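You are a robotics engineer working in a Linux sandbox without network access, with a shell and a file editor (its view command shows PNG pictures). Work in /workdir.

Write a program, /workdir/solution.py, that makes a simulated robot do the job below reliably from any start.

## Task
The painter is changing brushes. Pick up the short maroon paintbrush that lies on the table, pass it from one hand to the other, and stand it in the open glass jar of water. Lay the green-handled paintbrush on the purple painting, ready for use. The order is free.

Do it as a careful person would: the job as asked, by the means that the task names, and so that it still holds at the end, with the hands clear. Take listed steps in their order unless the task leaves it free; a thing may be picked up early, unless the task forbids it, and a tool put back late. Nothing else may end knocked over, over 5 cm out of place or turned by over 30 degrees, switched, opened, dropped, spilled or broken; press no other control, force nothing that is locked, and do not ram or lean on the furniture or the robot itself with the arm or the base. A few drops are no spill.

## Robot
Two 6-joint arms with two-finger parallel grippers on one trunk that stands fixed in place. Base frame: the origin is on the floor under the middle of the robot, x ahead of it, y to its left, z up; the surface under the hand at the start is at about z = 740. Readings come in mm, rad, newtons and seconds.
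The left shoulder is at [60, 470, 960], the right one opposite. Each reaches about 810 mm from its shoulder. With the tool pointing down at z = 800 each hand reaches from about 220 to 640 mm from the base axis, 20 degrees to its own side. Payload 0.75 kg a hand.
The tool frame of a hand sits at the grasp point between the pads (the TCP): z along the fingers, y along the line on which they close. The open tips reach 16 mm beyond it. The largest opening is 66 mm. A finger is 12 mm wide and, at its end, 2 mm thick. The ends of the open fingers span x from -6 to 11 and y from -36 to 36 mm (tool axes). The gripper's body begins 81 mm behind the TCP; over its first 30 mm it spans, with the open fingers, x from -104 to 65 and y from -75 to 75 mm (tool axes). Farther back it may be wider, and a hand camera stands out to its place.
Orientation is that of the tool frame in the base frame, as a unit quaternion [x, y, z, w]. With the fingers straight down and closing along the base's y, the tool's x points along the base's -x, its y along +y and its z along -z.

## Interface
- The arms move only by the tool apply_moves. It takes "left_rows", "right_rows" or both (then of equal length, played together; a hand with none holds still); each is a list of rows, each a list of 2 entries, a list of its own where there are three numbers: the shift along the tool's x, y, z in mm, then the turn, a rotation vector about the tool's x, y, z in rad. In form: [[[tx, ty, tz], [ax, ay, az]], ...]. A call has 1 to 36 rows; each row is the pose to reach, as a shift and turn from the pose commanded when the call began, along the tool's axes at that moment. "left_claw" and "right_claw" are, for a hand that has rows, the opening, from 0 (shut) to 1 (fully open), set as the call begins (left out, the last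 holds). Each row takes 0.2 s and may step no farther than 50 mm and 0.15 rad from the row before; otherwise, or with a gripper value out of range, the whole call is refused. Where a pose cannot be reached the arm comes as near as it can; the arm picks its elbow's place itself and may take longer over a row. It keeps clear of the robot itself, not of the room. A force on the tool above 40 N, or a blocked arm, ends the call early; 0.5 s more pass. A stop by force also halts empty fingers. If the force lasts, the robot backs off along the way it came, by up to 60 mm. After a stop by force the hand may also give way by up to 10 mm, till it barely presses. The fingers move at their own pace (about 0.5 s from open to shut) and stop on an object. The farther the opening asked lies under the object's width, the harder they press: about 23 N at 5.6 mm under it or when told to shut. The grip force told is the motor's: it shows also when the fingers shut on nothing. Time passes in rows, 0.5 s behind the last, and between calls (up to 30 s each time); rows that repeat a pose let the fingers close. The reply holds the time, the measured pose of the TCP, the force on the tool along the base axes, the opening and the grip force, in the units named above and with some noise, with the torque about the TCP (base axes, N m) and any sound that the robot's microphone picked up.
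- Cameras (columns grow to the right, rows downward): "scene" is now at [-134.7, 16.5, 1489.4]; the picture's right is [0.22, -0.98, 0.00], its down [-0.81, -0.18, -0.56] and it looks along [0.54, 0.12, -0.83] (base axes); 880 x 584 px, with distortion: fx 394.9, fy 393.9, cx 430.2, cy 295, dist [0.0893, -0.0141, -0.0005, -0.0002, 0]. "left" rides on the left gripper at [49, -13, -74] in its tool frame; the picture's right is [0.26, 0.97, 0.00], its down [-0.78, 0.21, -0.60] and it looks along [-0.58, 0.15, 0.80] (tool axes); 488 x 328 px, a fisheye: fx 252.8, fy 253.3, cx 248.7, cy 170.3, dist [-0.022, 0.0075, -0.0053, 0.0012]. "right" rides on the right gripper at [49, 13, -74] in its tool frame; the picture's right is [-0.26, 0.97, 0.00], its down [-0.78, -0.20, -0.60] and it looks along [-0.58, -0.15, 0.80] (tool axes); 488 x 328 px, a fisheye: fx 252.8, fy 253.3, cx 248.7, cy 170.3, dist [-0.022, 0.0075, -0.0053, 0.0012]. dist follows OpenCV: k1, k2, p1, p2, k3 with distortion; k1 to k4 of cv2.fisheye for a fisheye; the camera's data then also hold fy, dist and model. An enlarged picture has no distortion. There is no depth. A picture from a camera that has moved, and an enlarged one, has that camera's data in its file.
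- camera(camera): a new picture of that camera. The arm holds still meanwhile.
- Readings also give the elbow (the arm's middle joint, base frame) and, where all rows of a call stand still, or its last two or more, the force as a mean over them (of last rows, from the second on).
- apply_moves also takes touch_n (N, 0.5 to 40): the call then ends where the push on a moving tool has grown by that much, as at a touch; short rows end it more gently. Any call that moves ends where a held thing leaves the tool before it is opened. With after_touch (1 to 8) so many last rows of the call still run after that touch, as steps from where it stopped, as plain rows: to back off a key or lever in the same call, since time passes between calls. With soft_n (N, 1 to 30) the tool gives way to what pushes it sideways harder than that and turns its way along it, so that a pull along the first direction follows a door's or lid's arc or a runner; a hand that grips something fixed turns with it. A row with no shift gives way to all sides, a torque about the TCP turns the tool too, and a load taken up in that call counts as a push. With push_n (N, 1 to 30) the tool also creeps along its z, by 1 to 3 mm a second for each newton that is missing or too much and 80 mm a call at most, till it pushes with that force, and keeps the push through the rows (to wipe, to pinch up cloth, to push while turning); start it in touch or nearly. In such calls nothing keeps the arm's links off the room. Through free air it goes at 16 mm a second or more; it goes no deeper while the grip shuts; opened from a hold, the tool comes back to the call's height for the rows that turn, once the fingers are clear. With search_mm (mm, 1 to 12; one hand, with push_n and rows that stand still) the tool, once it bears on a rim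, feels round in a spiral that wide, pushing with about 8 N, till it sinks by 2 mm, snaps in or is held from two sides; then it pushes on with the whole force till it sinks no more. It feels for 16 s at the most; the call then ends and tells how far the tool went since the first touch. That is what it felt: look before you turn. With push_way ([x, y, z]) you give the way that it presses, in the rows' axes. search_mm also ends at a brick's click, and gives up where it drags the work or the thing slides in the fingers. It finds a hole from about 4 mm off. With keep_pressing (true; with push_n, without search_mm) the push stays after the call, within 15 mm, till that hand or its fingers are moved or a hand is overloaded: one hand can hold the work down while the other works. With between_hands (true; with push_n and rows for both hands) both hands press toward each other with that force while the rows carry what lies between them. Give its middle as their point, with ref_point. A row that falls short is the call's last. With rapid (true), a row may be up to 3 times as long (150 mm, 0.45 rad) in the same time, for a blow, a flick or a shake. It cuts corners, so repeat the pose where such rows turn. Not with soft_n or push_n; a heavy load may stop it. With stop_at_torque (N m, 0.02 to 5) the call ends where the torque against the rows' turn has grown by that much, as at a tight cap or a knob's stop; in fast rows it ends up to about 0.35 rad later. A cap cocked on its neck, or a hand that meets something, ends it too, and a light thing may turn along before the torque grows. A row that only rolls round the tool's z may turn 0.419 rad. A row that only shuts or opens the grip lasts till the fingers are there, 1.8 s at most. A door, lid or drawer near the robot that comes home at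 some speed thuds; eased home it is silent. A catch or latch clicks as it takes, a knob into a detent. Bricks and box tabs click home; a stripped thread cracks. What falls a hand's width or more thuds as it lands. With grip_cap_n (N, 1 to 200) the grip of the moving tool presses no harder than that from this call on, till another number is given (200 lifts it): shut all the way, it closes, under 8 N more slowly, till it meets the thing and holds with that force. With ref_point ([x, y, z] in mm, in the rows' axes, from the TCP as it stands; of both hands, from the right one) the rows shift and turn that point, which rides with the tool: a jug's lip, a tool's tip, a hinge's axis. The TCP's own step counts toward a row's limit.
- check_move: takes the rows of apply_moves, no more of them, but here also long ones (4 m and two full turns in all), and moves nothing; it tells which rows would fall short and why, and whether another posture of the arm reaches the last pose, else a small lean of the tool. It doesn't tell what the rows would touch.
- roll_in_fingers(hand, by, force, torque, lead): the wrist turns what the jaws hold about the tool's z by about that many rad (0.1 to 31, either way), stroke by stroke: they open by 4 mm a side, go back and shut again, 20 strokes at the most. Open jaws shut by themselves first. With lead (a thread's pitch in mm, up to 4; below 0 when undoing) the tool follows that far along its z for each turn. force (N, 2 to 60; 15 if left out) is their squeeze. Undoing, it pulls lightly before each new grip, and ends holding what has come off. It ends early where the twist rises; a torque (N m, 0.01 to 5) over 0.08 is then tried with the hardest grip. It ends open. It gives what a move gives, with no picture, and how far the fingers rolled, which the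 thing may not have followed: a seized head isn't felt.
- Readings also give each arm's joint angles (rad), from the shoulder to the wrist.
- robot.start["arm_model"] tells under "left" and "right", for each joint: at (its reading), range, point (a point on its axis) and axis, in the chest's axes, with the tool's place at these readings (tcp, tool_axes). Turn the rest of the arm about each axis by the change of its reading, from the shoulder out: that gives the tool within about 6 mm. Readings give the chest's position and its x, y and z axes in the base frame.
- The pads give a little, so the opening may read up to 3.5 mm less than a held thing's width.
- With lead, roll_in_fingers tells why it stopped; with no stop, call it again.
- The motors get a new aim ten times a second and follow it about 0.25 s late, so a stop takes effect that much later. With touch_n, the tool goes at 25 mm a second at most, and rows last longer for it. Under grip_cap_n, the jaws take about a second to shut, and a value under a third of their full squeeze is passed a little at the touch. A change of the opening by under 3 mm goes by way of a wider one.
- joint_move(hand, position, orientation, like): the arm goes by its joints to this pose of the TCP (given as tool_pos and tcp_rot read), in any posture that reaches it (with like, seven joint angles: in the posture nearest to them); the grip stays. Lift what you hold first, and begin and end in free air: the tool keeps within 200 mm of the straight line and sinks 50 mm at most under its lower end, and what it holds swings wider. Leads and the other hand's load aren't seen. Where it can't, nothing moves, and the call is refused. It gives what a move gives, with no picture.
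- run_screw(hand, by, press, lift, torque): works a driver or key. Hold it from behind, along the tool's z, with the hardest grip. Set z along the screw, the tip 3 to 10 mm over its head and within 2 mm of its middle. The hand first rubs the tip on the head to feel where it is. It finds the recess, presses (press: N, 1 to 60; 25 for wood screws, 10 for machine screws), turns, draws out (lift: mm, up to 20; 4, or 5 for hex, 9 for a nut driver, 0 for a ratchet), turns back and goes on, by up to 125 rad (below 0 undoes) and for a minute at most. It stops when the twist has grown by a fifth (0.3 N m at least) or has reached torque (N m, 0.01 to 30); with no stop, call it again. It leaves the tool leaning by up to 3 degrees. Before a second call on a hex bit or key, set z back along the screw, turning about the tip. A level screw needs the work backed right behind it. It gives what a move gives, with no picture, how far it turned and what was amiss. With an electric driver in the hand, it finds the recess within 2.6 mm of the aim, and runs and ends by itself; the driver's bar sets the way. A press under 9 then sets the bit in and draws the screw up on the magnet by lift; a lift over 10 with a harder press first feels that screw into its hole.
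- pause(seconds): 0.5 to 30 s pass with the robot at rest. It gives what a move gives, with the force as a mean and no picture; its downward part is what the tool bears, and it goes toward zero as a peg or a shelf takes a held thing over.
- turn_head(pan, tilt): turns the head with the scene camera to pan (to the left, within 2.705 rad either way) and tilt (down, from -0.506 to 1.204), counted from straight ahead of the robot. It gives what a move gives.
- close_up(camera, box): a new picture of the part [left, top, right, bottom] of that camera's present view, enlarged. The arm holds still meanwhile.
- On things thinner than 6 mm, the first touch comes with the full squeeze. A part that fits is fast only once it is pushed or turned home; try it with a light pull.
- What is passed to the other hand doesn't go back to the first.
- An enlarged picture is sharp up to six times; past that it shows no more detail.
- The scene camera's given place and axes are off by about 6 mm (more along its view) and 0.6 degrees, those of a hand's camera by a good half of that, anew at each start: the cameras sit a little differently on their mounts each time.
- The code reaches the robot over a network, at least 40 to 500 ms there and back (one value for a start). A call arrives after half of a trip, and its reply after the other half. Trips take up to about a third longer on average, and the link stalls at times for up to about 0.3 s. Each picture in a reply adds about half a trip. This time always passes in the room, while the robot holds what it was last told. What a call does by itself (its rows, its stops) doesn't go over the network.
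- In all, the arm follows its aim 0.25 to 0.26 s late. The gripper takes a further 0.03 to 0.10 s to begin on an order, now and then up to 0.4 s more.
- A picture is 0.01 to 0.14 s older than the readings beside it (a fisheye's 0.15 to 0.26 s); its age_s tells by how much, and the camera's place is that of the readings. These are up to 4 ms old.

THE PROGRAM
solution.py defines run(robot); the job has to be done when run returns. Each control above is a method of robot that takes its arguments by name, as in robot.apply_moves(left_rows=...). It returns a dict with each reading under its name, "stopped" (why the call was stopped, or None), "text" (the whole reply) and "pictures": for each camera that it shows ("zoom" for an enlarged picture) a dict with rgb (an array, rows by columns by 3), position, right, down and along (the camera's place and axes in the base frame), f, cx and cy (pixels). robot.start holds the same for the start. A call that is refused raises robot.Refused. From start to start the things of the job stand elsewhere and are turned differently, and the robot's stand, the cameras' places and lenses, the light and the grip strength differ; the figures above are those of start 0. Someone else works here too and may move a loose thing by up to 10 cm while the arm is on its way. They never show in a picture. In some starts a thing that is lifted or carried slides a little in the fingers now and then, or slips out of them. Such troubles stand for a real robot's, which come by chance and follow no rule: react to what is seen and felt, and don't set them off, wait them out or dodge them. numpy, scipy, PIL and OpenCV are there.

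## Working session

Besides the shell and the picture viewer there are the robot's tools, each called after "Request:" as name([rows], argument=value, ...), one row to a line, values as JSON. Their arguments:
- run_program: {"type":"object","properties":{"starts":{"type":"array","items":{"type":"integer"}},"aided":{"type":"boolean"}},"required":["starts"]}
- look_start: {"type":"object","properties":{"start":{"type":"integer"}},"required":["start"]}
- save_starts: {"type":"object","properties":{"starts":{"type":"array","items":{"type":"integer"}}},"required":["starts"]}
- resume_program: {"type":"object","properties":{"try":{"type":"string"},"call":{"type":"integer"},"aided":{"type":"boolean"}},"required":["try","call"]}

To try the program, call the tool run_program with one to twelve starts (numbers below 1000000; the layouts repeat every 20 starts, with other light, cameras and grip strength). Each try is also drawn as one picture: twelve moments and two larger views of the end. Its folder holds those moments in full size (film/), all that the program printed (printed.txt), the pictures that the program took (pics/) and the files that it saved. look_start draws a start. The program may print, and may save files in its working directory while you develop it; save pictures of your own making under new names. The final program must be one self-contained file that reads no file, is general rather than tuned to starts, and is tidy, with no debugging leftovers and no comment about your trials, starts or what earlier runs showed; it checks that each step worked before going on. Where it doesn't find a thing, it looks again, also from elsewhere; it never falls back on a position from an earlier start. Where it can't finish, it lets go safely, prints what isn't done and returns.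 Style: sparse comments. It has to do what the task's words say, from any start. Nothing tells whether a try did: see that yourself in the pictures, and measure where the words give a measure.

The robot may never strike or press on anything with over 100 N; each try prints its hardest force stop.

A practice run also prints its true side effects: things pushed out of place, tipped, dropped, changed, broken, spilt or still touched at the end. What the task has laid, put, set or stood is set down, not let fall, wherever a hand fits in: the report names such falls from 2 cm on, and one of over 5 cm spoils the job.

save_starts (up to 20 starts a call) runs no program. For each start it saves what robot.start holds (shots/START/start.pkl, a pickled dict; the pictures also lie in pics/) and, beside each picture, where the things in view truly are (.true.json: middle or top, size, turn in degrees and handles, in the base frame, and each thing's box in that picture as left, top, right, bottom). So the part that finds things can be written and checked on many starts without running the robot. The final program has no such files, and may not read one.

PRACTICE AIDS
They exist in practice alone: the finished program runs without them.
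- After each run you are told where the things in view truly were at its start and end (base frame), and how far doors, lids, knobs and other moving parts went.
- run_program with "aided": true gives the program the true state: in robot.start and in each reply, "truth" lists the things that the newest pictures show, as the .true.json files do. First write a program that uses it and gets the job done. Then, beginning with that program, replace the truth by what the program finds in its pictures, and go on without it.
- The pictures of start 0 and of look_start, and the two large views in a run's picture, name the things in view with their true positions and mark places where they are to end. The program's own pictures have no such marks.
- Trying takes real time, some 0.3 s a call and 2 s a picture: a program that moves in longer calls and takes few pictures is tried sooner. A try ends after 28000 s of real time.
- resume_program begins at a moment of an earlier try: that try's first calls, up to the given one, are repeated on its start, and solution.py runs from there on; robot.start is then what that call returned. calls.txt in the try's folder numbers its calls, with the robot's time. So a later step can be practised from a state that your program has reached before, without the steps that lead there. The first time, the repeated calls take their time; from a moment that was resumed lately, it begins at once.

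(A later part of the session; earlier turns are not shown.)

Request:
run_program(starts=[400,421,442,463,484,505,526,547,568,589,610,631])

```text
start 400: the program ran to its end; ended at 337 s after 214 calls; force stops 0; side effects: none; picture: runs/024_start400/film.png
truly, at the start (base frame, mm): short maroon paintbrush middle [282.0, -180.0, 744.0], turned -150.0 degrees; brush jar top [370.0, -28.0, 744.0], turned -165.0 degrees; flat paintbrush middle [255.0, 364.0, 747.0], turned 77.0 degrees; painted canvas panel middle [460.0, 230.0, 742.0], turned -180.0 degrees; glass jar middle [370.0, -28.0, 791.0], turned -165.0 degrees; sky blue paint pot middle [490.0, 469.0, 751.0], turned 116.0 degrees; mauve paint pot middle [532.0, 468.0, 751.0], turned 5.0 degrees; black paint pot middle [491.0, 511.0, 751.0], turned 5.0 degrees; pink paint pot middle [574.0, 467.0, 751.0], turned -32.0 degrees; grey paint pot middle [533.0, 510.0, 751.0], turned -32.0 degrees; ice blue paint pot middle [616.0, 467.0, 751.0], turned 116.0 degrees; paint palette middle [596.0, 488.0, 748.0], turned 179.0 degrees; red paint pot middle [575.0, 509.0, 751.0], turned -69.0 degrees; coral paint pot middle [617.0, 509.0, 751.0], turned 5.0 degrees; violet paint pot middle [658.0, 466.0, 751.0], turned 42.0 degrees; cream paint pot middle [659.0, 508.0, 751.0], turned 5.0 degrees
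truly, at the end (base frame, mm): short maroon paintbrush middle [370.0, -47.0, 841.0], turned 76.0 degrees; brush jar top [370.0, -28.0, 744.0], turned -165.0 degrees; flat paintbrush middle [468.0, 242.0, 751.0], turned 75.0 degrees; painted canvas panel middle [461.0, 230.0, 742.0], turned 180.0 degrees; sky blue paint pot middle [490.0, 469.0, 751.0], turned 116.0 degrees; black paint pot middle [491.0, 511.0, 751.0], turned 5.0 degrees; mauve paint pot middle [532.0, 468.0, 751.0], turned 5.0 degrees; grey paint pot middle [533.0, 510.0, 751.0], turned -32.0 degrees; paint rag middle [467.0, 680.0, 749.0], its own corners [[536.0, 772.0, 743.0], [401.0, 778.0, 755.0], [400.0, 583.0, 754.0], [539.0, 584.0, 750.0]], 63% lying open; pink paint pot middle [574.0, 467.0, 751.0], turned -32.0 degrees; red paint pot middle [575.0, 509.0, 751.0], turned -69.0 degrees
Done: the green brush is lying on the painting.
Done: the maroon brush is standing in the jar.

start 421: the program ran to its end; ended at 320 s after 207 calls; force stops 0; side effects: none; picture: runs/024_start421/film.png
truly, at the start (base frame, mm): short maroon paintbrush middle [484.0, -141.0, 744.0], turned -128.0 degrees; flat paintbrush middle [328.0, 511.0, 747.0], turned 4.0 degrees; painted canvas panel middle [460.0, 230.0, 742.0], turned 180.0 degrees; glass jar middle [344.0, -83.0, 791.0], turned 89.0 degrees; sky blue paint pot middle [490.0, 469.0, 751.0], turned 116.0 degrees; mauve paint pot middle [532.0, 468.0, 751.0], turned 5.0 degrees; black paint pot middle [491.0, 511.0, 751.0], turned 5.0 degrees; pink paint pot middle [574.0, 467.0, 751.0], turned -32.0 degrees; grey paint pot middle [533.0, 510.0, 751.0], turned -32.0 degrees; red paint pot middle [575.0, 509.0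, 751.0], turned -69.0 degrees; paint palette middle [596.0, 488.0, 748.0], turned 179.0 degrees; ice blue paint pot middle [616.0, 466.0, 751.0], turned 116.0 degrees; coral paint pot middle [617.0, 508.0, 751.0], turned 5.0 degrees; violet paint pot middle [658.0, 465.0, 751.0], turned 42.0 degrees; cream paint pot middle [659.0, 507.0, 751.0], turned 5.0 degrees; brown paint pot middle [700.0, 465.0, 751.0], turned 5.0 degrees
truly, at the end (base frame, mm): short maroon paintbrush middle [331.0, -68.0, 842.0], turned -48.0 degrees; brush jar top [344.0, -83.0, 744.0], turned 89.0 degrees; flat paintbrush middle [448.0, 217.0, 751.0], turned 44.0 degrees; painted canvas panel middle [461.0, 229.0, 742.0], turned -180.0 degrees; sky blue paint pot middle [490.0, 469.0, 751.0], turned 116.0 degrees; black paint pot middle [491.0, 511.0, 751.0], turned 5.0 degrees; mauve paint pot middle [532.0, 468.0, 751.0], turned 5.0 degrees; grey paint pot middle [533.0, 510.0, 751.0], turned -32.0 degrees; paint rag middle [467.0, 679.0, 749.0], its own corners [[536.0, 772.0, 743.0], [401.0, 778.0, 755.0], [401.0, 583.0, 754.0], [539.0, 584.0, 750.0]], 63% lying open; pink paint pot middle [574.0, 467.0, 751.0], turned -32.0 degrees; red paint pot middle [575.0, 509.0, 751.0], turned -69.0 degrees; paint palette middle [596.0, 488.0, 748.0], turned 179.0 degrees
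Done: the green brush is lying on the painting.
Done: the maroon brush is standing in the jar.

start 442: the program ran to its end; ended at 321 s after 225 calls; force stops 0; side effects: none; picture: runs/024_start442/film.png
truly, at the start (base frame, mm): short maroon paintbrush middle [448.0, -269.0, 744.0], turned -136.0 degrees; brush jar top [521.0, -51.0, 744.0], turned -65.0 degrees; flat paintbrush middle [357.0, 589.0, 747.0], turned 69.0 degrees; painted canvas panel middle [560.0, 230.0, 742.0], turned 180.0 degrees; glass jar middle [521.0, -51.0, 791.0], turned -65.0 degrees; sky blue paint pot middle [590.0, 469.0, 751.0], turned 116.0 degrees; black paint pot middle [591.0, 511.0, 751.0], turned 5.0 degrees; mauve paint pot middle [632.0, 468.0, 751.0], turned 5.0 degrees; grey paint pot middle [633.0, 510.0, 751.0], turned -32.0 degrees; pink paint pot middle [674.0, 467.0, 751.0], turned -32.0 degrees
truly, at the end (base frame, mm): short maroon paintbrush middle [540.0, -55.0, 842.0], turned 160.0 degrees; brush jar top [521.0, -51.0, 744.0], turned -65.0 degrees; flat paintbrush middle [541.0, 222.0, 751.0], turned 62.0 degrees; painted canvas panel middle [556.0, 232.0, 742.0], turned 180.0 degrees; sky blue paint pot middle [590.0, 469.0, 751.0], turned 116.0 degrees; black paint pot middle [591.0, 511.0, 751.0], turned 5.0 degrees
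Done: the green brush is lying on the painting.
Done: the maroon brush is standing in the jar.

start 463: the program ran to its end; ended at 325 s after 225 calls; force stops 0; side effects: none; picture: runs/024_start463/film.png
truly, at the start (base frame, mm): short maroon paintbrush middle [441.0, -150.0, 744.0], turned 147.0 degrees; brush jar top [301.0, -56.0, 744.0], turned 94.0 degrees; flat paintbrush middle [241.0, 309.0, 747.0], turned -89.0 degrees; painted canvas panel middle [510.0, 230.0, 742.0], turned 180.0 degrees; glass jar middle [301.0, -56.0, 791.0], turned 94.0 degrees; sky blue paint pot middle [540.0, 469.0, 751.0], turned 116.0 degrees; mauve paint pot middle [582.0, 468.0, 751.0], turned 5.0 degrees; black paint pot middle [541.0, 511.0, 751.0], turned 5.0 degrees; grey paint pot middle [583.0, 510.0, 751.0], turned -32.0 degrees; pink paint pot middle [624.0, 467.0, 751.0], turned -32.0 degrees; red paint pot middle [625.0, 509.0, 751.0], turned -69.0 degrees; paint palette middle [646.0, 488.0, 748.0], turned 179.0 degrees; ice blue paint pot middle [666.0, 466.0, 751.0], turned 116.0 degrees; coral paint pot middle [667.0, 508.0, 751.0], turned 5.0 degrees; violet paint pot middle [708.0, 465.0, 751.0], turned 42.0 degrees; lid middle [700.0, -150.0, 747.0], turned 180.0 degrees
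truly, at the end (base frame, mm): short maroon paintbrush middle [288.0, -49.0, 833.0], turned -27.0 degrees; brush jar top [301.0, -56.0, 744.0], turned 94.0 degrees; flat paintbrush middle [529.0, 223.0, 751.0], turned -90.0 degrees; painted canvas panel middle [511.0, 229.0, 742.0], turned 180.0 degrees; sky blue paint pot middle [540.0, 469.0, 751.0], turned 116.0 degrees; black paint pot middle [541.0, 511.0, 751.0], turned 5.0 degrees; mauve paint pot middle [582.0, 468.0, 751.0], turned 5.0 degrees; grey paint pot middle [583.0, 510.0, 751.0], turned -32.0 degrees
Done: the green brush is lying on the painting.
Done: the maroon brush is standing in the jar.

start 484: the program ran to its end; ended at 293 s after 198 calls; force stops 0; side effects: none; picture: runs/024_start484/film.png
truly, at the start (base frame, mm): short maroon paintbrush middle [596.0, -261.0, 744.0], turned -39.0 degrees; flat paintbrush middle [269.0, 325.0, 747.0], turned -95.0 degrees; painted canvas panel middle [460.0, 280.0, 742.0], turned 180.0 degrees; glass jar middle [474.0, 28.0, 791.0], turned -12.0 degrees; lid middle [650.0, -100.0, 747.0], turned 180.0 degrees; sky blue paint pot middle [490.0, 519.0, 751.0], turned 116.0 degrees; mauve paint pot middle [532.0, 518.0, 751.0], turned 5.0 degrees
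truly, at the end (base frame, mm): short maroon paintbrush middle [458.0, 39.0, 842.0], turned -33.0 degrees; brush jar top [474.0, 28.0, 744.0], turned -12.0 degrees; flat paintbrush middle [463.0, 288.0, 751.0], turned -90.0 degrees; painted canvas panel middle [461.0, 279.0, 742.0], turned 180.0 degrees; sky blue paint pot middle [490.0, 519.0, 751.0], turned 116.0 degrees; black paint pot middle [491.0, 561.0, 751.0], turned 5.0 degrees; mauve paint pot middle [532.0, 518.0, 751.0], turned 5.0 degrees; grey paint pot middle [533.0, 560.0, 751.0], turned -32.0 degrees; pink paint pot middle [574.0, 517.0, 751.0], turned -32.0 degrees; red paint pot middle [575.0, 559.0, 751.0], turned -69.0 degrees
Done: the green brush is lying on the painting.
Done: the maroon brush is standing in the jar.

start 505: the program ran to its end; ended at 284 s after 203 calls; force stops 0; side effects: none; picture: runs/024_start505/film.png
truly, at the start (base frame, mm): short maroon paintbrush middle [539.0, -219.0, 744.0], turned -139.0 degrees; brush jar top [475.0, -25.0, 744.0], turned 128.0 degrees; flat paintbrush middle [360.0, 458.0, 747.0], turned -14.0 degrees; painted canvas panel middle [510.0, 230.0, 742.0], turned -180.0 degrees; glass jar middle [475.0, -25.0, 791.0], turned 128.0 degrees; sky blue paint pot middle [540.0, 469.0, 751.0], turned 116.0 degrees; mauve paint pot middle [582.0, 468.0, 751.0], turned 5.0 degrees; black paint pot middle [541.0, 511.0, 751.0], turned 5.0 degrees; grey paint pot middle [583.0, 510.0, 751.0], turned -32.0 degrees; pink paint pot middle [624.0, 467.0, 751.0], turned -32.0 degrees; red paint pot middle [625.0, 509.0, 751.0], turned -69.0 degrees; paint palette middle [646.0, 488.0, 748.0], turned 179.0 degrees; ice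 blue paint pot middle [666.0, 467.0, 751.0], turned 116.0 degrees; coral paint pot middle [667.0, 509.0, 751.0], turned 5.0 degrees; violet paint pot middle [708.0, 466.0, 751.0], turned 42.0 degrees; cream paint pot middle [709.0, 508.0, 751.0], turned 5.0 degrees
truly, at the end (base frame, mm): short maroon paintbrush middle [458.0, -15.0, 842.0], turned -31.0 degrees; brush jar top [475.0, -25.0, 744.0], turned 128.0 degrees; flat paintbrush middle [494.0, 225.0, 751.0], turned -41.0 degrees; painted canvas panel middle [508.0, 227.0, 742.0], turned 180.0 degrees; sky blue paint pot middle [540.0, 469.0, 751.0], turned 116.0 degrees; black paint pot middle [541.0, 511.0, 751.0], turned 5.0 degrees; mauve paint pot middle [582.0, 468.0, 751.0], turned 5.0 degrees; grey paint pot middle [583.0, 510.0, 751.0], turned -32.0 degrees
Done: the green brush is lying on the painting.
Done: the maroon brush is standing in the jar.

start 526: the program ran to its end; ended at 295 s after 206 calls; force stops 0; side effects: none; picture: runs/024_start526/film.png
truly, at the start (base frame, mm): short maroon paintbrush middle [348.0, -153.0, 744.0], turned -147.0 degrees; brush jar top [318.0, -23.0, 744.0], turned 1.0 degrees; flat paintbrush middle [295.0, 551.0, 747.0], turned 99.0 degrees; painted canvas panel middle [460.0, 230.0, 742.0], turned 180.0 degrees; glass jar middle [318.0, -23.0, 791.0], turned 1.0 degrees; sky blue paint pot middle [490.0, 469.0, 751.0], turned 116.0 degrees; black paint pot middle [491.0, 511.0, 751.0], turned 5.0 degrees; mauve paint pot middle [532.0, 468.0, 751.0], turned 5.0 degrees; grey paint pot middle [533.0, 510.0, 751.0], turned -32.0 degrees; pink paint pot middle [574.0, 467.0, 751.0], turned -32.0 degrees; red paint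 pot middle [575.0, 509.0, 751.0], turned -69.0 degrees; paint palette middle [596.0, 488.0, 748.0], turned 179.0 degrees; ice blue paint pot middle [616.0, 466.0, 751.0], turned 116.0 degrees; coral paint pot middle [617.0, 508.0, 751.0], turned 5.0 degrees; paint rag middle [467.0, 679.0, 749.0], its own corners [[536.0, 772.0, 743.0], [401.0, 778.0, 755.0], [401.0, 583.0, 754.0], [539.0, 584.0, 750.0]], 63% lying open; violet paint pot middle [658.0, 465.0, 751.0], turned 42.0 degrees
truly, at the end (base frame, mm): short maroon paintbrush middle [300.0, -18.0, 841.0], turned -17.0 degrees; brush jar top [318.0, -23.0, 744.0], turned 1.0 degrees; flat paintbrush middle [460.0, 220.0, 751.0], turned 103.0 degrees; painted canvas panel middle [460.0, 231.0, 742.0], turned 180.0 degrees; sky blue paint pot middle [490.0, 469.0, 751.0], turned 116.0 degrees; black paint pot middle [491.0, 511.0, 751.0], turned 5.0 degrees; mauve paint pot middle [532.0, 468.0, 751.0], turned 5.0 degrees; grey paint pot middle [533.0, 510.0, 751.0], turned -32.0 degrees; paint rag middle [467.0, 679.0, 749.0], its own corners [[536.0, 772.0, 743.0], [401.0, 778.0, 755.0], [401.0, 583.0, 754.0], [539.0, 584.0, 750.0]], 63% lying open; pink paint pot middle [574.0, 467.0, 751.0], turned -32.0 degrees; red paint pot middle [575.0, 509.0, 751.0], turned -69.0 degrees
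Done: the green brush is lying on the painting.
Done: the maroon brush is standing in the jar.

start 547: the program ran to its end; ended at 351 s after 203 calls; force stops 0; side effects: none; picture: runs/024_start547/film.png
truly, at the start (base frame, mm): short maroon paintbrush middle [311.0, -128.0, 744.0], turned -147.0 degrees; brush jar top [557.0, -21.0, 744.0], turned 25.0 degrees; flat paintbrush middle [287.0, 147.0, 747.0], turned -115.0 degrees; painted canvas panel middle [510.0, 230.0, 742.0], turned -180.0 degrees; glass jar middle [557.0, -21.0, 791.0], turned 25.0 degrees
truly, at the end (base frame, mm): short maroon paintbrush middle [572.0, -34.0, 842.0], turned 138.0 degrees; brush jar top [557.0, -21.0, 744.0], turned 25.0 degrees; flat paintbrush middle [511.0, 237.0, 751.0], turned -119.0 degrees; painted canvas panel middle [510.0, 230.0, 742.0], turned 180.0 degrees; sky blue paint pot middle [540.0, 469.0, 751.0], turned 116.0 degrees; black paint pot middle [541.0, 511.0, 751.0], turned 5.0 degrees; mauve paint pot middle [582.0, 468.0, 751.0], turned 5.0 degrees; grey paint pot middle [583.0, 510.0, 751.0], turned -32.0 degrees; paint rag middle [517.0, 680.0, 749.0], its own corners [[586.0, 772.0, 743.0], [451.0, 778.0, 755.0], [450.0, 583.0, 754.0], [589.0, 584.0, 750.0]], 63% lying open
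Done: the green brush is lying on the painting.
Done: the maroon brush is standing in the jar.

start 568: the program ran to its end; ended at 351 s after 209 calls; force stops 0; side effects: none; picture: runs/024_start568/film.png
truly, at the start (base frame, mm): short maroon paintbrush middle [659.0, -323.0, 744.0], turned -77.0 degrees; brush jar top [476.0, -8.0, 744.0], turned -141.0 degrees; flat paintbrush middle [365.0, 238.0, 747.0], turned -81.0 degrees; painted canvas panel middle [610.0, 230.0, 742.0], turned 180.0 degrees; glass jar middle [476.0, -8.0, 791.0], turned -141.0 degrees; sky blue paint pot middle [640.0, 469.0, 751.0], turned 116.0 degrees; mauve paint pot middle [682.0, 468.0, 751.0], turned 5.0 degrees; black paint pot middle [641.0, 511.0, 751.0], turned 5.0 degrees
truly, at the end (base frame, mm): short maroon paintbrush middle [489.0, -23.0, 842.0], turned 139.0 degrees; brush jar top [476.0, -8.0, 744.0], turned -141.0 degrees; flat paintbrush middle [612.0, 231.0, 751.0], turned -93.0 degrees; painted canvas panel middle [601.0, 232.0, 742.0], turned 180.0 degrees
Done: the green brush is lying on the painting.
Done: the maroon brush is standing in the jar.

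start 589: the program ran to its end; ended at 372 s after 216 calls; force stops 0; side effects: none; picture: runs/024_start589/film.png
truly, at the start (base frame, mm): short maroon paintbrush middle [496.0, -154.0, 744.0], turned -162.0 degrees; brush jar top [364.0, -11.0, 744.0], turned -124.0 degrees; flat paintbrush middle [309.0, 341.0, 747.0], turned -90.0 degrees; painted canvas panel middle [510.0, 230.0, 742.0], turned -180.0 degrees; sky blue paint pot middle [540.0, 469.0, 751.0], turned 116.0 degrees; black paint pot middle [541.0, 511.0, 751.0], turned 5.0 degrees; mauve paint pot middle [582.0, 468.0, 751.0], turned 5.0 degrees; grey paint pot middle [583.0, 510.0, 751.0], turned -32.0 degrees; pink paint pot middle [624.0, 467.0, 751.0], turned -32.0 degrees; red paint pot middle [625.0, 509.0, 751.0], turned -69.0 degrees; paint palette middle [646.0, 488.0, 748.0], turned 179.0 degrees; ice blue paint pot middle [666.0, 467.0, 751.0], turned 116.0 degrees; coral paint pot middle [667.0, 509.0, 751.0], turned 5.0 degrees; violet paint pot middle [708.0, 466.0, 751.0], turned 42.0 degrees; cream paint pot middle [709.0, 508.0, 751.0], turned 5.0 degrees; glass jar middle [364.0, -11.0, 791.0], turned -124.0 degrees
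truly, at the end (base frame, mm): short maroon paintbrush middle [380.0, -22.0, 841.0], turned 151.0 degrees; brush jar top [364.0, -11.0, 744.0], turned -124.0 degrees; flat paintbrush middle [511.0, 217.0, 751.0], turned -94.0 degrees; painted canvas panel middle [509.0, 231.0, 742.0], turned 180.0 degrees; sky blue paint pot middle [540.0, 469.0, 751.0], turned 116.0 degrees; black paint pot middle [541.0, 511.0, 751.0], turned 5.0 degrees; mauve paint pot middle [582.0, 468.0, 751.0], turned 5.0 degrees; grey paint pot middle [583.0, 510.0, 751.0], turned -32.0 degrees
Done: the green brush is lying on the painting.
Done: the maroon brush is standing in the jar.

start 610: the program ran to its end; ended at 360 s after 203 calls; force stops 0; side effects: none; picture: runs/024_start610/film.png
truly, at the start (base frame, mm): short maroon paintbrush middle [463.0, -203.0, 744.0], turned 151.0 degrees; brush jar top [346.0, -67.0, 744.0], turned -11.0 degrees; flat paintbrush middle [282.0, 503.0, 747.0], turned 96.0 degrees; painted canvas panel middle [510.0, 230.0, 742.0], turned 180.0 degrees; glass jar middle [346.0, -67.0, 791.0], turned -11.0 degrees; sky blue paint pot middle [540.0, 469.0, 751.0], turned 116.0 degrees; black paint pot middle [541.0, 511.0, 751.0], turned 5.0 degrees; mauve paint pot middle [582.0, 468.0, 751.0], turned 5.0 degrees; grey paint pot middle [583.0, 510.0, 751.0], turned -32.0 degrees; pink paint pot middle [624.0, 467.0, 751.0], turned -32.0 degrees; red paint pot middle [625.0, 509.0, 751.0], turned -69.0 degrees; paint palette middle [646.0, 488.0, 748.0], turned 179.0 degrees; ice blue paint pot middle [666.0, 466.0, 751.0], turned 116.0 degrees; coral paint pot middle [667.0, 508.0, 751.0], turned 5.0 degrees
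truly, at the end (base frame, mm): short maroon paintbrush middle [333.0, -82.0, 841.0], turned 47.0 degrees; brush jar top [346.0, -67.0, 744.0], turned -11.0 degrees; flat paintbrush middle [503.0, 220.0, 751.0], turned 92.0 degrees; painted canvas panel middle [514.0, 230.0, 742.0], turned 180.0 degrees; sky blue paint pot middle [540.0, 469.0, 751.0], turned 116.0 degrees; black paint pot middle [541.0, 511.0, 751.0], turned 5.0 degrees; mauve paint pot middle [582.0, 468.0, 751.0], turned 5.0 degrees; grey paint pot middle [583.0, 510.0, 751.0], turned -32.0 degrees
Done: the green brush is lying on the painting.
Done: the maroon brush is standing in the jar.

start 631: the program ran to its end; ended at 416 s after 294 calls; force stops 0; side effects: none; picture: runs/024_start631/film.png
truly, at the start (base frame, mm): short maroon paintbrush middle [650.0, -218.0, 744.0], turned 1.0 degrees; brush jar top [513.0, -31.0, 744.0], turned 4.0 degrees; flat paintbrush middle [312.0, 223.0, 747.0], turned -94.0 degrees; painted canvas panel middle [510.0, 230.0, 742.0], turned 180.0 degrees; glass jar middle [513.0, -31.0, 791.0], turned 4.0 degrees; sky blue paint pot middle [540.0, 469.0, 751.0], turned 116.0 degrees; mauve paint pot middle [582.0, 468.0, 751.0], turned 5.0 degrees; black paint pot middle [541.0, 511.0, 751.0], turned 5.0 degrees; pink paint pot middle [624.0, 467.0, 751.0], turned -32.0 degrees; grey paint pot middle [583.0, 510.0, 751.0], turned -32.0 degrees
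truly, at the end (base frame, mm): short maroon paintbrush middle [531.0, -37.0, 840.0], turned 171.0 degrees; brush jar top [513.0, -31.0, 744.0], turned 4.0 degrees; flat paintbrush middle [520.0, 241.0, 751.0], turned -89.0 degrees; painted canvas panel middle [513.0, 230.0, 742.0], turned -180.0 degrees; sky blue paint pot middle [540.0, 469.0, 751.0], turned 116.0 degrees; black paint pot middle [541.0, 511.0, 751.0], turned 5.0 degrees; mauve paint pot middle [582.0, 468.0, 751.0], turned 5.0 degrees; grey paint pot middle [583.0, 510.0, 751.0], turned -32.0 degrees
Setback: the grip did not suit the other hand, so the brush was laid down anew
Done: the green brush is lying on the painting.
Done: the maroon brush is standing in the jar.
```

Request:
run_program(starts=[652,673,694,715,736,757,778,799,813,833,851,868])

```text
start 652: the program ran to its end; ended at 361 s after 220 calls; force stops 0; side effects: none; picture: runs/025_start652/film.png
truly, at the start (base frame, mm): short maroon paintbrush middle [474.0, -140.0, 744.0], turned 162.0 degrees; flat paintbrush middle [315.0, 265.0, 747.0], turned -93.0 degrees; painted canvas panel middle [510.0, 230.0, 742.0], turned -180.0 degrees; glass jar middle [529.0, -43.0, 791.0], turned -75.0 degrees; sky blue paint pot middle [540.0, 469.0, 751.0], turned 116.0 degrees; mauve paint pot middle [582.0, 468.0, 751.0], turned 5.0 degrees; black paint pot middle [541.0, 511.0, 751.0], turned 5.0 degrees; lid middle [700.0, -150.0, 747.0], turned -180.0 degrees; grey paint pot middle [583.0, 510.0, 751.0], turned -32.0 degrees; pink paint pot middle [624.0, 467.0, 751.0], turned -32.0 degrees
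truly, at the end (base frame, mm): short maroon paintbrush middle [510.0, -38.0, 840.0], turned -16.0 degrees; brush jar top [529.0, -43.0, 744.0], turned -75.0 degrees; flat paintbrush middle [518.0, 229.0, 751.0], turned -90.0 degrees; painted canvas panel middle [517.0, 230.0, 742.0], turned -180.0 degrees; sky blue paint pot middle [540.0, 469.0, 751.0], turned 116.0 degrees; black paint pot middle [541.0, 511.0, 751.0], turned 5.0 degrees; mauve paint pot middle [582.0, 468.0, 751.0], turned 5.0 degrees; grey paint pot middle [583.0, 510.0, 751.0], turned -32.0 degrees
Done: the green brush is lying on the painting.
Done: the maroon brush is standing in the jar.

start 673: the program ran to its end; ended at 459 s after 294 calls; force stops 0; side effects: none; picture: runs/025_start673/film.png
truly, at the start (base frame, mm): short maroon paintbrush middle [289.0, -414.0, 744.0], turned -130.0 degrees; brush jar top [305.0, -266.0, 744.0], turned -116.0 degrees; flat paintbrush middle [613.0, 241.0, 747.0], turned 29.0 degrees; painted canvas panel middle [523.0, -127.0, 742.0], turned 135.0 degrees; glass jar middle [305.0, -266.0, 791.0], turned -116.0 degrees; lid middle [389.0, -530.0, 747.0], turned 135.0 degrees; sky blue paint pot middle [714.0, 21.0, 751.0], turned 71.0 degrees; flat paintbrush middle [344.0, -778.0, 832.0], turned 56.0 degrees; flat paintbrush middle [370.0, -791.0, 853.0], turned -1.0 degrees; round paintbrush middle [322.0, -774.0, 834.0], turned 109.0 degrees
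truly, at the end (base frame, mm): short maroon paintbrush middle [304.0, -247.0, 839.0], turned -82.0 degrees; flat paintbrush middle [526.0, -132.0, 751.0], turned 45.0 degrees; painted canvas panel middle [519.0, -127.0, 742.0], turned 135.0 degrees; lid middle [389.0, -530.0, 747.0], turned 135.0 degrees; glass jar middle [305.0, -266.0, 791.0], turned -116.0 degrees; flat paintbrush middle [298.0, -790.0, 864.0], turned 159.0 degrees; round paintbrush middle [322.0, -774.0, 834.0], turned 109.0 degrees; flat paintbrush middle [370.0, -791.0, 853.0], turned -1.0 degrees; flat paintbrush middle [344.0, -778.0, 832.0], turned 56.0 degrees; tablet middle [677.0, 647.0, 1034.0], turned 137.0 degrees; flat paintbrush middle [303.0, -810.0, 827.0], turned 174.0 degrees; long maroon paintbrush middle [302.0, -840.0, 880.0], turned -143.0 degrees; flat paintbrush middle [360.0, -804.0, 827.0], turned -29.0 degrees; flat paintbrush middle [309.0, -820.0, 823.0], turned -162.0 degrees; round paintbrush middle [352.0, -828.0, 835.0], turned -38.0 degrees
Setback: the left arm does not reach the painting
Done: the green brush is lying on the painting.
Done: the maroon brush is standing in the jar.

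start 694: the program ran to its end; ended at 318 s after 218 calls; force stops 0; side effects: none; picture: runs/025_start694/film.png
truly, at the start (base frame, mm): short maroon paintbrush middle [386.0, -158.0, 744.0], turned -155.0 degrees; brush jar top [348.0, -6.0, 744.0], turned 90.0 degrees; flat paintbrush middle [322.0, 263.0, 747.0], turned -80.0 degrees; painted canvas panel middle [510.0, 230.0, 742.0], turned -180.0 degrees; glass jar middle [348.0, -6.0, 791.0], turned 90.0 degrees; sky blue paint pot middle [540.0, 469.0, 751.0], turned 116.0 degrees; mauve paint pot middle [582.0, 468.0, 751.0], turned 5.0 degrees; black paint pot middle [541.0, 511.0, 751.0], turned 5.0 degrees; grey paint pot middle [583.0, 510.0, 751.0], turned -32.0 degrees; pink paint pot middle [624.0, 467.0, 751.0], turned -32.0 degrees; red paint pot middle [625.0, 509.0, 751.0], turned -69.0 degrees; paint palette middle [646.0, 488.0, 748.0], turned 179.0 degrees; ice blue paint pot middle [666.0, 467.0, 751.0], turned 116.0 degrees; coral paint pot middle [667.0, 509.0, 751.0], turned 5.0 degrees; violet paint pot middle [708.0, 466.0, 751.0], turned 42.0 degrees; cream paint pot middle [709.0, 508.0, 751.0], turned 5.0 degrees
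truly, at the end (base frame, mm): short maroon paintbrush middle [343.0, -24.0, 840.0], turned 66.0 degrees; brush jar top [348.0, -6.0, 744.0], turned 90.0 degrees; flat paintbrush middle [504.0, 241.0, 751.0], turned -74.0 degrees; painted canvas panel middle [517.0, 232.0, 742.0], turned -180.0 degrees; sky blue paint pot middle [540.0, 469.0, 751.0], turned 116.0 degrees; black paint pot middle [541.0, 511.0, 751.0], turned 5.0 degrees; mauve paint pot middle [582.0, 468.0, 751.0], turned 5.0 degrees; grey paint pot middle [583.0, 510.0, 751.0], turned -32.0 degrees
Done: the green brush is lying on the painting.
Done: the maroon brush is standing in the jar.

start 715: the program ran to its end; ended at 302 s after 194 calls; force stops 0; side effects: none; picture: runs/025_start715/film.png
truly, at the start (base frame, mm): short maroon paintbrush middle [358.0, -129.0, 744.0], turned -161.0 degrees; brush jar top [520.0, -51.0, 744.0], turned -165.0 degrees; flat paintbrush middle [287.0, 280.0, 747.0], turned -112.0 degrees; painted canvas panel middle [510.0, 230.0, 742.0], turned 180.0 degrees; glass jar middle [520.0, -51.0, 791.0], turned -165.0 degrees; sky blue paint pot middle [540.0, 469.0, 751.0], turned 116.0 degrees; mauve paint pot middle [582.0, 468.0, 751.0], turned 5.0 degrees; black paint pot middle [541.0, 511.0, 751.0], turned 5.0 degrees; pink paint pot middle [624.0, 467.0, 751.0], turned -32.0 degrees; grey paint pot middle [583.0, 510.0, 751.0], turned -32.0 degrees; red paint pot middle [625.0, 509.0, 751.0], turned -69.0 degrees; paint palette middle [646.0, 488.0, 748.0], turned 179.0 degrees; ice blue paint pot middle [666.0, 466.0, 751.0], turned 116.0 degrees; coral paint pot middle [667.0, 508.0, 751.0], turned 5.0 degrees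; violet paint pot middle [708.0, 465.0, 751.0], turned 42.0 degrees; cream paint pot middle [709.0, 507.0, 751.0], turned 5.0 degrees
truly, at the end (base frame, mm): short maroon paintbrush middle [503.0, -41.0, 842.0], turned -25.0 degrees; flat paintbrush middle [513.0, 231.0, 751.0], turned -119.0 degrees; painted canvas panel middle [510.0, 230.0, 742.0], turned 180.0 degrees; sky blue paint pot middle [540.0, 469.0, 751.0], turned 116.0 degrees; black paint pot middle [541.0, 511.0, 751.0], turned 5.0 degrees; mauve paint pot middle [582.0, 468.0, 751.0], turned 5.0 degrees; grey paint pot middle [583.0, 510.0, 751.0], turned -32.0 degrees
Done: the green brush is lying on the painting.
Done: the maroon brush is standing in the jar.

start 736: the program ran to its end; ended at 375 s after 202 calls; force stops 0; side effects: none; picture: runs/025_start736/film.png
truly, at the start (base frame, mm): short maroon paintbrush middle [449.0, -168.0, 744.0], turned -10.0 degrees; flat paintbrush middle [229.0, 290.0, 747.0], turned -70.0 degrees; painted canvas panel middle [460.0, 280.0, 742.0], turned -180.0 degrees; sky blue paint pot middle [490.0, 519.0, 751.0], turned 116.0 degrees; mauve paint pot middle [532.0, 518.0, 751.0], turned 5.0 degrees; pink paint pot middle [574.0, 517.0, 751.0], turned -32.0 degrees; black paint pot middle [491.0, 561.0, 751.0], turned 5.0 degrees; ice blue paint pot middle [616.0, 517.0, 751.0], turned 116.0 degrees; grey paint pot middle [533.0, 560.0, 751.0], turned -32.0 degrees; paint palette middle [596.0, 538.0, 748.0], turned 179.0 degrees; red paint pot middle [575.0, 559.0, 751.0], turned -69.0 degrees; violet paint pot middle [658.0, 516.0, 751.0], turned 42.0 degrees; coral paint pot middle [617.0, 559.0, 751.0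], turned 5.0 degrees; brown paint pot middle [700.0, 515.0, 751.0], turned 5.0 degrees; cream paint pot middle [659.0, 558.0, 751.0], turned 5.0 degrees; dark blue paint pot middle [701.0, 557.0, 751.0], turned -32.0 degrees
truly, at the end (base frame, mm): short maroon paintbrush middle [368.0, -75.0, 842.0], turned 154.0 degrees; brush jar top [349.0, -68.0, 744.0], turned 130.0 degrees; flat paintbrush middle [467.0, 286.0, 751.0], turned -74.0 degrees; painted canvas panel middle [460.0, 280.0, 742.0], turned 180.0 degrees; sky blue paint pot middle [490.0, 519.0, 751.0], turned 116.0 degrees; black paint pot middle [491.0, 561.0, 751.0], turned 5.0 degrees; mauve paint pot middle [532.0, 518.0, 751.0], turned 5.0 degrees; grey paint pot middle [533.0, 560.0, 751.0], turned -32.0 degrees; pink paint pot middle [574.0, 517.0, 751.0], turned -32.0 degrees; red paint pot middle [575.0, 559.0, 751.0], turned -69.0 degrees
Done: the green brush is lying on the painting.
Done: the maroon brush is standing in the jar.

start 757: the program ran to its end; ended at 327 s after 222 calls; force stops 0; side effects: none; picture: runs/025_start757/film.png
truly, at the start (base frame, mm): short maroon paintbrush middle [310.0, -122.0, 744.0], turned 147.0 degrees; brush jar top [463.0, -41.0, 744.0], turned -93.0 degrees; flat paintbrush middle [256.0, 373.0, 747.0], turned 105.0 degrees; painted canvas panel middle [460.0, 230.0, 742.0], turned 180.0 degrees; glass jar middle [463.0, -41.0, 791.0], turned -93.0 degrees; sky blue paint pot middle [490.0, 469.0, 751.0], turned 116.0 degrees; mauve paint pot middle [532.0, 468.0, 751.0], turned 5.0 degrees; black paint pot middle [491.0, 511.0, 751.0], turned 5.0 degrees; grey paint pot middle [533.0, 510.0, 751.0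], turned -32.0 degrees; pink paint pot middle [574.0, 467.0, 751.0], turned -32.0 degrees; red paint pot middle [575.0, 509.0, 751.0], turned -69.0 degrees; paint palette middle [596.0, 488.0, 748.0], turned 179.0 degrees; ice blue paint pot middle [616.0, 466.0, 751.0], turned 116.0 degrees; coral paint pot middle [617.0, 508.0, 751.0], turned 5.0 degrees; lid middle [650.0, -150.0, 747.0], turned 180.0 degrees; violet paint pot middle [658.0, 465.0, 751.0], turned 42.0 degrees
truly, at the end (base frame, mm): short maroon paintbrush middle [479.0, -53.0, 842.0], turned 134.0 degrees; brush jar top [463.0, -41.0, 744.0], turned -93.0 degrees; flat paintbrush middle [443.0, 222.0, 751.0], turned 109.0 degrees; painted canvas panel middle [460.0, 230.0, 742.0], turned 180.0 degrees; sky blue paint pot middle [490.0, 469.0, 751.0], turned 116.0 degrees; black paint pot middle [491.0, 511.0, 751.0], turned 5.0 degrees; mauve paint pot middle [532.0, 468.0, 751.0], turned 5.0 degrees; grey paint pot middle [533.0, 510.0, 751.0], turned -32.0 degrees; paint rag middle [467.0, 679.0, 749.0], its own corners [[536.0, 772.0, 743.0], [401.0, 778.0, 755.0], [401.0, 583.0, 754.0], [539.0, 584.0, 750.0]], 63% lying open; pink paint pot middle [574.0, 467.0, 751.0], turned -32.0 degrees; red paint pot middle [575.0, 509.0, 751.0], turned -69.0 degrees; paint palette middle [596.0, 488.0, 748.0], turned 179.0 degrees
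Done: the green brush is lying on the painting.
Done: the maroon brush is standing in the jar.

start 778: the program ran to its end; ended at 430 s after 228 calls; force stops 0; side effects: none; picture: runs/025_start778/film.png
truly, at the start (base frame, mm): short maroon paintbrush middle [536.0, -228.0, 744.0], turned -21.0 degrees; brush jar top [512.0, -107.0, 744.0], turned -116.0 degrees; flat paintbrush middle [306.0, 373.0, 747.0], turned -79.0 degrees; painted canvas panel middle [510.0, 230.0, 742.0], turned -180.0 degrees; sky blue paint pot middle [540.0, 469.0, 751.0], turned 116.0 degrees; mauve paint pot middle [582.0, 468.0, 751.0], turned 5.0 degrees; black paint pot middle [541.0, 511.0, 751.0], turned 5.0 degrees; pink paint pot middle [624.0, 467.0, 751.0], turned -32.0 degrees; grey paint pot middle [583.0, 510.0, 751.0], turned -32.0 degrees; red paint pot middle [625.0, 509.0, 751.0], turned -69.0 degrees; paint palette middle [646.0, 488.0, 748.0], turned 179.0 degrees; ice blue paint pot middle [666.0, 467.0, 751.0], turned 116.0 degrees; coral paint pot middle [667.0, 509.0, 751.0], turned 5.0 degrees; violet paint pot middle [708.0, 466.0, 751.0], turned 42.0 degrees; cream paint pot middle [709.0, 508.0, 751.0], turned 5.0 degrees; brown paint pot middle [750.0, 465.0, 751.0], turned 5.0 degrees
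truly, at the end (base frame, mm): short maroon paintbrush middle [496.0, -97.0, 841.0], turned -35.0 degrees; brush jar top [512.0, -107.0, 744.0], turned -116.0 degrees; flat paintbrush middle [505.0, 243.0, 751.0], turned -77.0 degrees; painted canvas panel middle [504.0, 229.0, 742.0], turned 180.0 degrees; sky blue paint pot middle [540.0, 469.0, 751.0], turned 116.0 degrees; black paint pot middle [541.0, 511.0, 751.0], turned 5.0 degrees; mauve paint pot middle [582.0, 468.0, 751.0], turned 5.0 degrees; grey paint pot middle [583.0, 510.0, 751.0], turned -32.0 degrees
truly, parts that move: studio lamp switch turns from -10 (shut) to 10 (open) degrees: -10 at the start, -10 to -10 on the way, -10 at the end
Done: the green brush is lying on the painting.
Done: the maroon brush is standing in the jar.

start 799: the program ran to its end; ended at 381 s after 214 calls; force stops 0; side effects: none; picture: runs/025_start799/film.png
truly, at the start (base frame, mm): short maroon paintbrush middle [444.0, -95.0, 744.0], turned 169.0 degrees; brush jar top [495.0, -3.0, 744.0], turned -90.0 degrees; flat paintbrush middle [248.0, 336.0, 747.0], turned -86.0 degrees; painted canvas panel middle [510.0, 230.0, 742.0], turned 180.0 degrees; glass jar middle [495.0, -3.0, 791.0], turned -90.0 degrees; sky blue paint pot middle [540.0, 469.0, 751.0], turned 116.0 degrees; black paint pot middle [541.0, 511.0, 751.0], turned 5.0 degrees; mauve paint pot middle [582.0, 468.0, 751.0], turned 5.0 degrees; grey paint pot middle [583.0, 510.0, 751.0], turned -32.0 degrees; pink paint pot middle [624.0, 467.0, 751.0], turned -32.0 degrees; red paint pot middle [625.0, 509.0, 751.0], turned -69.0 degrees; paint palette middle [646.0, 488.0, 748.0], turned 179.0 degrees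; ice blue paint pot middle [666.0, 466.0, 751.0], turned 116.0 degrees; coral paint pot middle [667.0, 508.0, 751.0], turned 5.0 degrees; violet paint pot middle [708.0, 465.0, 751.0], turned 42.0 degrees; paint rag middle [517.0, 679.0, 749.0], its own corners [[586.0, 772.0, 743.0], [451.0, 778.0, 755.0], [451.0, 583.0, 754.0], [589.0, 584.0, 750.0]], 63% lying open
truly, at the end (base frame, mm): short maroon paintbrush middle [509.0, -8.0, 833.0], turned 169.0 degrees; brush jar top [495.0, -3.0, 744.0], turned -90.0 degrees; flat paintbrush middle [512.0, 227.0, 751.0], turned -88.0 degrees; painted canvas panel middle [510.0, 230.0, 742.0], turned 180.0 degrees; sky blue paint pot middle [540.0, 469.0, 751.0], turned 116.0 degrees; black paint pot middle [541.0, 511.0, 751.0], turned 5.0 degrees; mauve paint pot middle [582.0, 468.0, 751.0], turned 5.0 degrees; grey paint pot middle [583.0, 510.0, 751.0], turned -32.0 degrees
Done: the green brush is lying on the painting.
Done: the maroon brush is standing in the jar.

start 813: the program ran to its end; ended at 488 s after 281 calls; force stops 0; side effects: none; picture: runs/025_start813/film.png
truly, at the start (base frame, mm): short maroon paintbrush middle [289.0, -414.0, 744.0], turned -130.0 degrees; brush jar top [305.0, -266.0, 744.0], turned -116.0 degrees; flat paintbrush middle [613.0, 241.0, 747.0], turned 28.0 degrees; painted canvas panel middle [523.0, -127.0, 742.0], turned 135.0 degrees; glass jar middle [305.0, -266.0, 791.0], turned -116.0 degrees; lid middle [389.0, -530.0, 747.0], turned 135.0 degrees; sky blue paint pot middle [714.0, 21.0, 751.0], turned 71.0 degrees; mauve paint pot middle [743.0, -10.0, 751.0], turned -40.0 degrees; black paint pot middle [744.0, 50.0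, 751.0], turned -40.0 degrees
truly, at the end (base frame, mm): short maroon paintbrush middle [305.0, -251.0, 833.0], turned -82.0 degrees; flat paintbrush middle [526.0, -136.0, 751.0], turned 30.0 degrees; painted canvas panel middle [520.0, -124.0, 742.0], turned 135.0 degrees; lid middle [389.0, -530.0, 747.0], turned 135.0 degrees; glass jar middle [305.0, -266.0, 791.0], turned -116.0 degrees; flat paintbrush middle [298.0, -790.0, 864.0], turned 159.0 degrees; round paintbrush middle [322.0, -774.0, 834.0], turned 109.0 degrees; flat paintbrush middle [370.0, -791.0, 853.0], turned -1.0 degrees; flat paintbrush middle [344.0, -778.0, 832.0], turned 56.0 degrees; tablet middle [677.0, 647.0, 1034.0], turned 136.0 degrees; flat paintbrush middle [303.0, -810.0, 827.0], turned 174.0 degrees; long maroon paintbrush middle [302.0, -840.0, 880.0], turned -143.0 degrees; flat paintbrush middle [360.0, -804.0, 827.0], turned -29.0 degrees; flat paintbrush middle [309.0, -820.0, 823.0], turned -162.0 degrees; round paintbrush middle [352.0, -828.0, 835.0], turned -38.0 degrees; round paintbrush middle [332.0, -839.0, 828.0], turned -92.0 degrees
Setback: the left arm does not reach the painting
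Done: the green brush is lying on the painting.
Done: the maroon brush is standing in the jar.

start 833: the program ran to its end; ended at 443 s after 264 calls; force stops 0; side effects: none; picture: runs/025_start833/film.png
truly, at the start (base frame, mm): short maroon paintbrush middle [289.0, -414.0, 744.0], turned -130.0 degrees; brush jar top [305.0, -266.0, 744.0], turned -116.0 degrees; flat paintbrush middle [613.0, 241.0, 747.0], turned 28.0 degrees; painted canvas panel middle [523.0, -127.0, 742.0], turned 135.0 degrees; glass jar middle [305.0, -266.0, 791.0], turned -116.0 degrees; lid middle [389.0, -530.0, 747.0], turned 135.0 degrees; round paintbrush middle [322.0, -774.0, 834.0], turned 109.0 degrees; flat paintbrush middle [344.0, -778.0, 832.0], turned 56.0 degrees; flat paintbrush middle [298.0, -790.0, 864.0], turned 159.0 degrees; flat paintbrush middle [370.0, -791.0, 853.0], turned -1.0 degrees; sky blue paint pot middle [714.0, 21.0, 751.0], turned 71.0 degrees; flat paintbrush middle [360.0, -804.0, 827.0], turned -29.0 degrees
truly, at the end (base frame, mm): short maroon paintbrush middle [305.0, -251.0, 833.0], turned -83.0 degrees; flat paintbrush middle [477.0, -36.0, 751.0], turned 30.0 degrees; painted canvas panel middle [519.0, -120.0, 742.0], turned 135.0 degrees; lid middle [389.0, -530.0, 747.0], turned 135.0 degrees; glass jar middle [305.0, -266.0, 791.0], turned -116.0 degrees; flat paintbrush middle [298.0, -790.0, 864.0], turned 159.0 degrees; round paintbrush middle [322.0, -774.0, 834.0], turned 109.0 degrees; flat paintbrush middle [370.0, -791.0, 853.0], turned -1.0 degrees; flat paintbrush middle [344.0, -778.0, 832.0], turned 56.0 degrees; tablet middle [677.0, 647.0, 1034.0], turned 136.0 degrees; flat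 paintbrush middle [303.0, -810.0, 827.0], turned 174.0 degrees; long maroon paintbrush middle [302.0, -840.0, 880.0], turned -143.0 degrees; flat paintbrush middle [360.0, -804.0, 827.0], turned -29.0 degrees; flat paintbrush middle [309.0, -820.0, 823.0], turned -162.0 degrees; round paintbrush middle [352.0, -828.0, 835.0], turned -38.0 degrees
Setback: the left fingers closed to 2.3 mm, which is no sure hold
Done: the green brush is lying on the painting.
Done: the maroon brush is standing in the jar.

start 851: the program ran to its end; ended at 456 s after 285 calls; force stops 0; side effects: none; picture: runs/025_start851/film.png
truly, at the start (base frame, mm): short maroon paintbrush middle [650.0, -217.0, 744.0], turned 2.0 degrees; flat paintbrush middle [312.0, 223.0, 747.0], turned -94.0 degrees; painted canvas panel middle [510.0, 230.0, 742.0], turned -180.0 degrees; glass jar middle [513.0, -31.0, 791.0], turned 4.0 degrees
truly, at the end (base frame, mm): short maroon paintbrush middle [531.0, -40.0, 842.0], turned 157.0 degrees; brush jar top [513.0, -31.0, 744.0], turned 4.0 degrees; flat paintbrush middle [532.0, 237.0, 751.0], turned -89.0 degrees; painted canvas panel middle [519.0, 230.0, 742.0], turned -180.0 degrees; sky blue paint pot middle [540.0, 469.0, 751.0], turned 116.0 degrees; black paint pot middle [541.0, 511.0, 751.0], turned 5.0 degrees; mauve paint pot middle [582.0, 468.0, 751.0], turned 5.0 degrees; grey paint pot middle [583.0, 510.0, 751.0], turned -32.0 degrees; paint rag middle [517.0, 680.0, 749.0], its own corners [[586.0, 772.0, 743.0], [451.0, 778.0, 755.0], [450.0, 583.0, 754.0], [589.0, 584.0, 750.0]], 63% lying open
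Setback: the grip did not suit the other hand, so the brush was laid down anew
Done: the green brush is lying on the painting.
Done: the maroon brush is standing in the jar.

start 868: the program ran to its end; ended at 361 s after 220 calls; force stops 0; side effects: none; picture: runs/025_start868/film.png
truly, at the start (base frame, mm): short maroon paintbrush middle [659.0, -323.0, 744.0], turned -77.0 degrees; flat paintbrush middle [365.0, 238.0, 747.0], turned -81.0 degrees; painted canvas panel middle [610.0, 230.0, 742.0], turned 180.0 degrees; glass jar middle [476.0, -8.0, 791.0], turned -141.0 degrees
truly, at the end (base frame, mm): short maroon paintbrush middle [473.0, 11.0, 841.0], turned -93.0 degrees; brush jar top [476.0, -8.0, 744.0], turned -141.0 degrees; flat paintbrush middle [576.0, 242.0, 751.0], turned -92.0 degrees; painted canvas panel middle [602.0, 231.0, 742.0], turned 180.0 degrees
Done: the green brush is lying on the painting.
Done: the maroon brush is standing in the jar.
```

View /workdir/runs/025_start833/film.png

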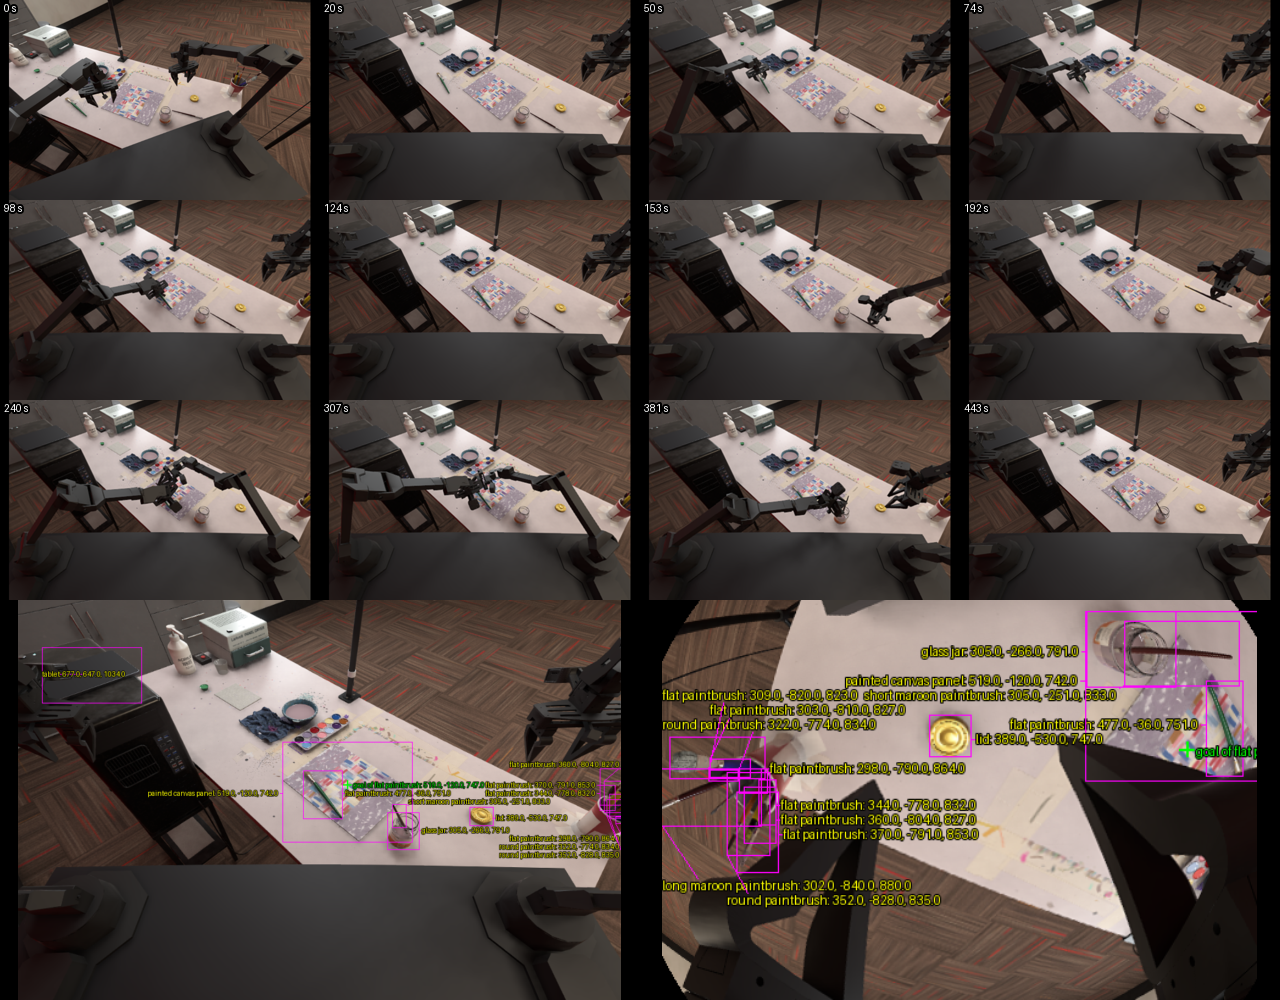

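```bash
cd /workdir; ls runs/025_start833/pics | grep png | tr '\n' ' '; echo; sed -n 112,150p runs/025_start833/calls.txt | awk '{printf "%s:%s ",$1,$4}'
```

```text
000_left.png 000_right.png 000_scene.png 015_scene.png 016_zoom.png 017_zoom.png 021_zoom.png 022_left.png 031_left.png 039_left.png 064_left.png 065_zoom.png 069_zoom.png 070_left.png 096_scene.png 097_zoom.png 098_zoom.png 102_zoom.png 103_right.png 112_right.png 120_right.png 140_right.png 141_zoom.png 150_right.png 154_left.png 158_zoom.png 162_zoom.png 169_zoom.png 173_zoom.png 178_zoom.png 194_right.png 195_zoom.png 201_right.png 206_left.png 210_zoom.png 217_zoom.png 225_zoom.png 240_left.png 241_zoom.png 246_left.png 254_zoom.png 255_zoom.png 259_zoom.png 260_zoom.png 300_scene.png 301_zoom.png 302_zoom.png 303_zoom.png 
112:apply_moves 113:apply_moves 114:apply_moves 115:pause 116:camera 117:close_up 118:apply_moves 119:pause 120:apply_moves 121:apply_moves 122:pause 123:pause 124:camera 125:apply_moves 126:pause 127:camera 128:apply_moves 129:apply_moves 130:pause 131:close_up 132:apply_moves 133:apply_moves 134:pause 135:close_up 136:apply_moves 137:apply_moves 138:pause 139:apply_moves 140:pause 141:close_up 142:apply_moves 143:apply_moves 144:pause 145:close_up 146:apply_moves 147:apply_moves 148:pause 149:close_up 150:apply_moves 
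```

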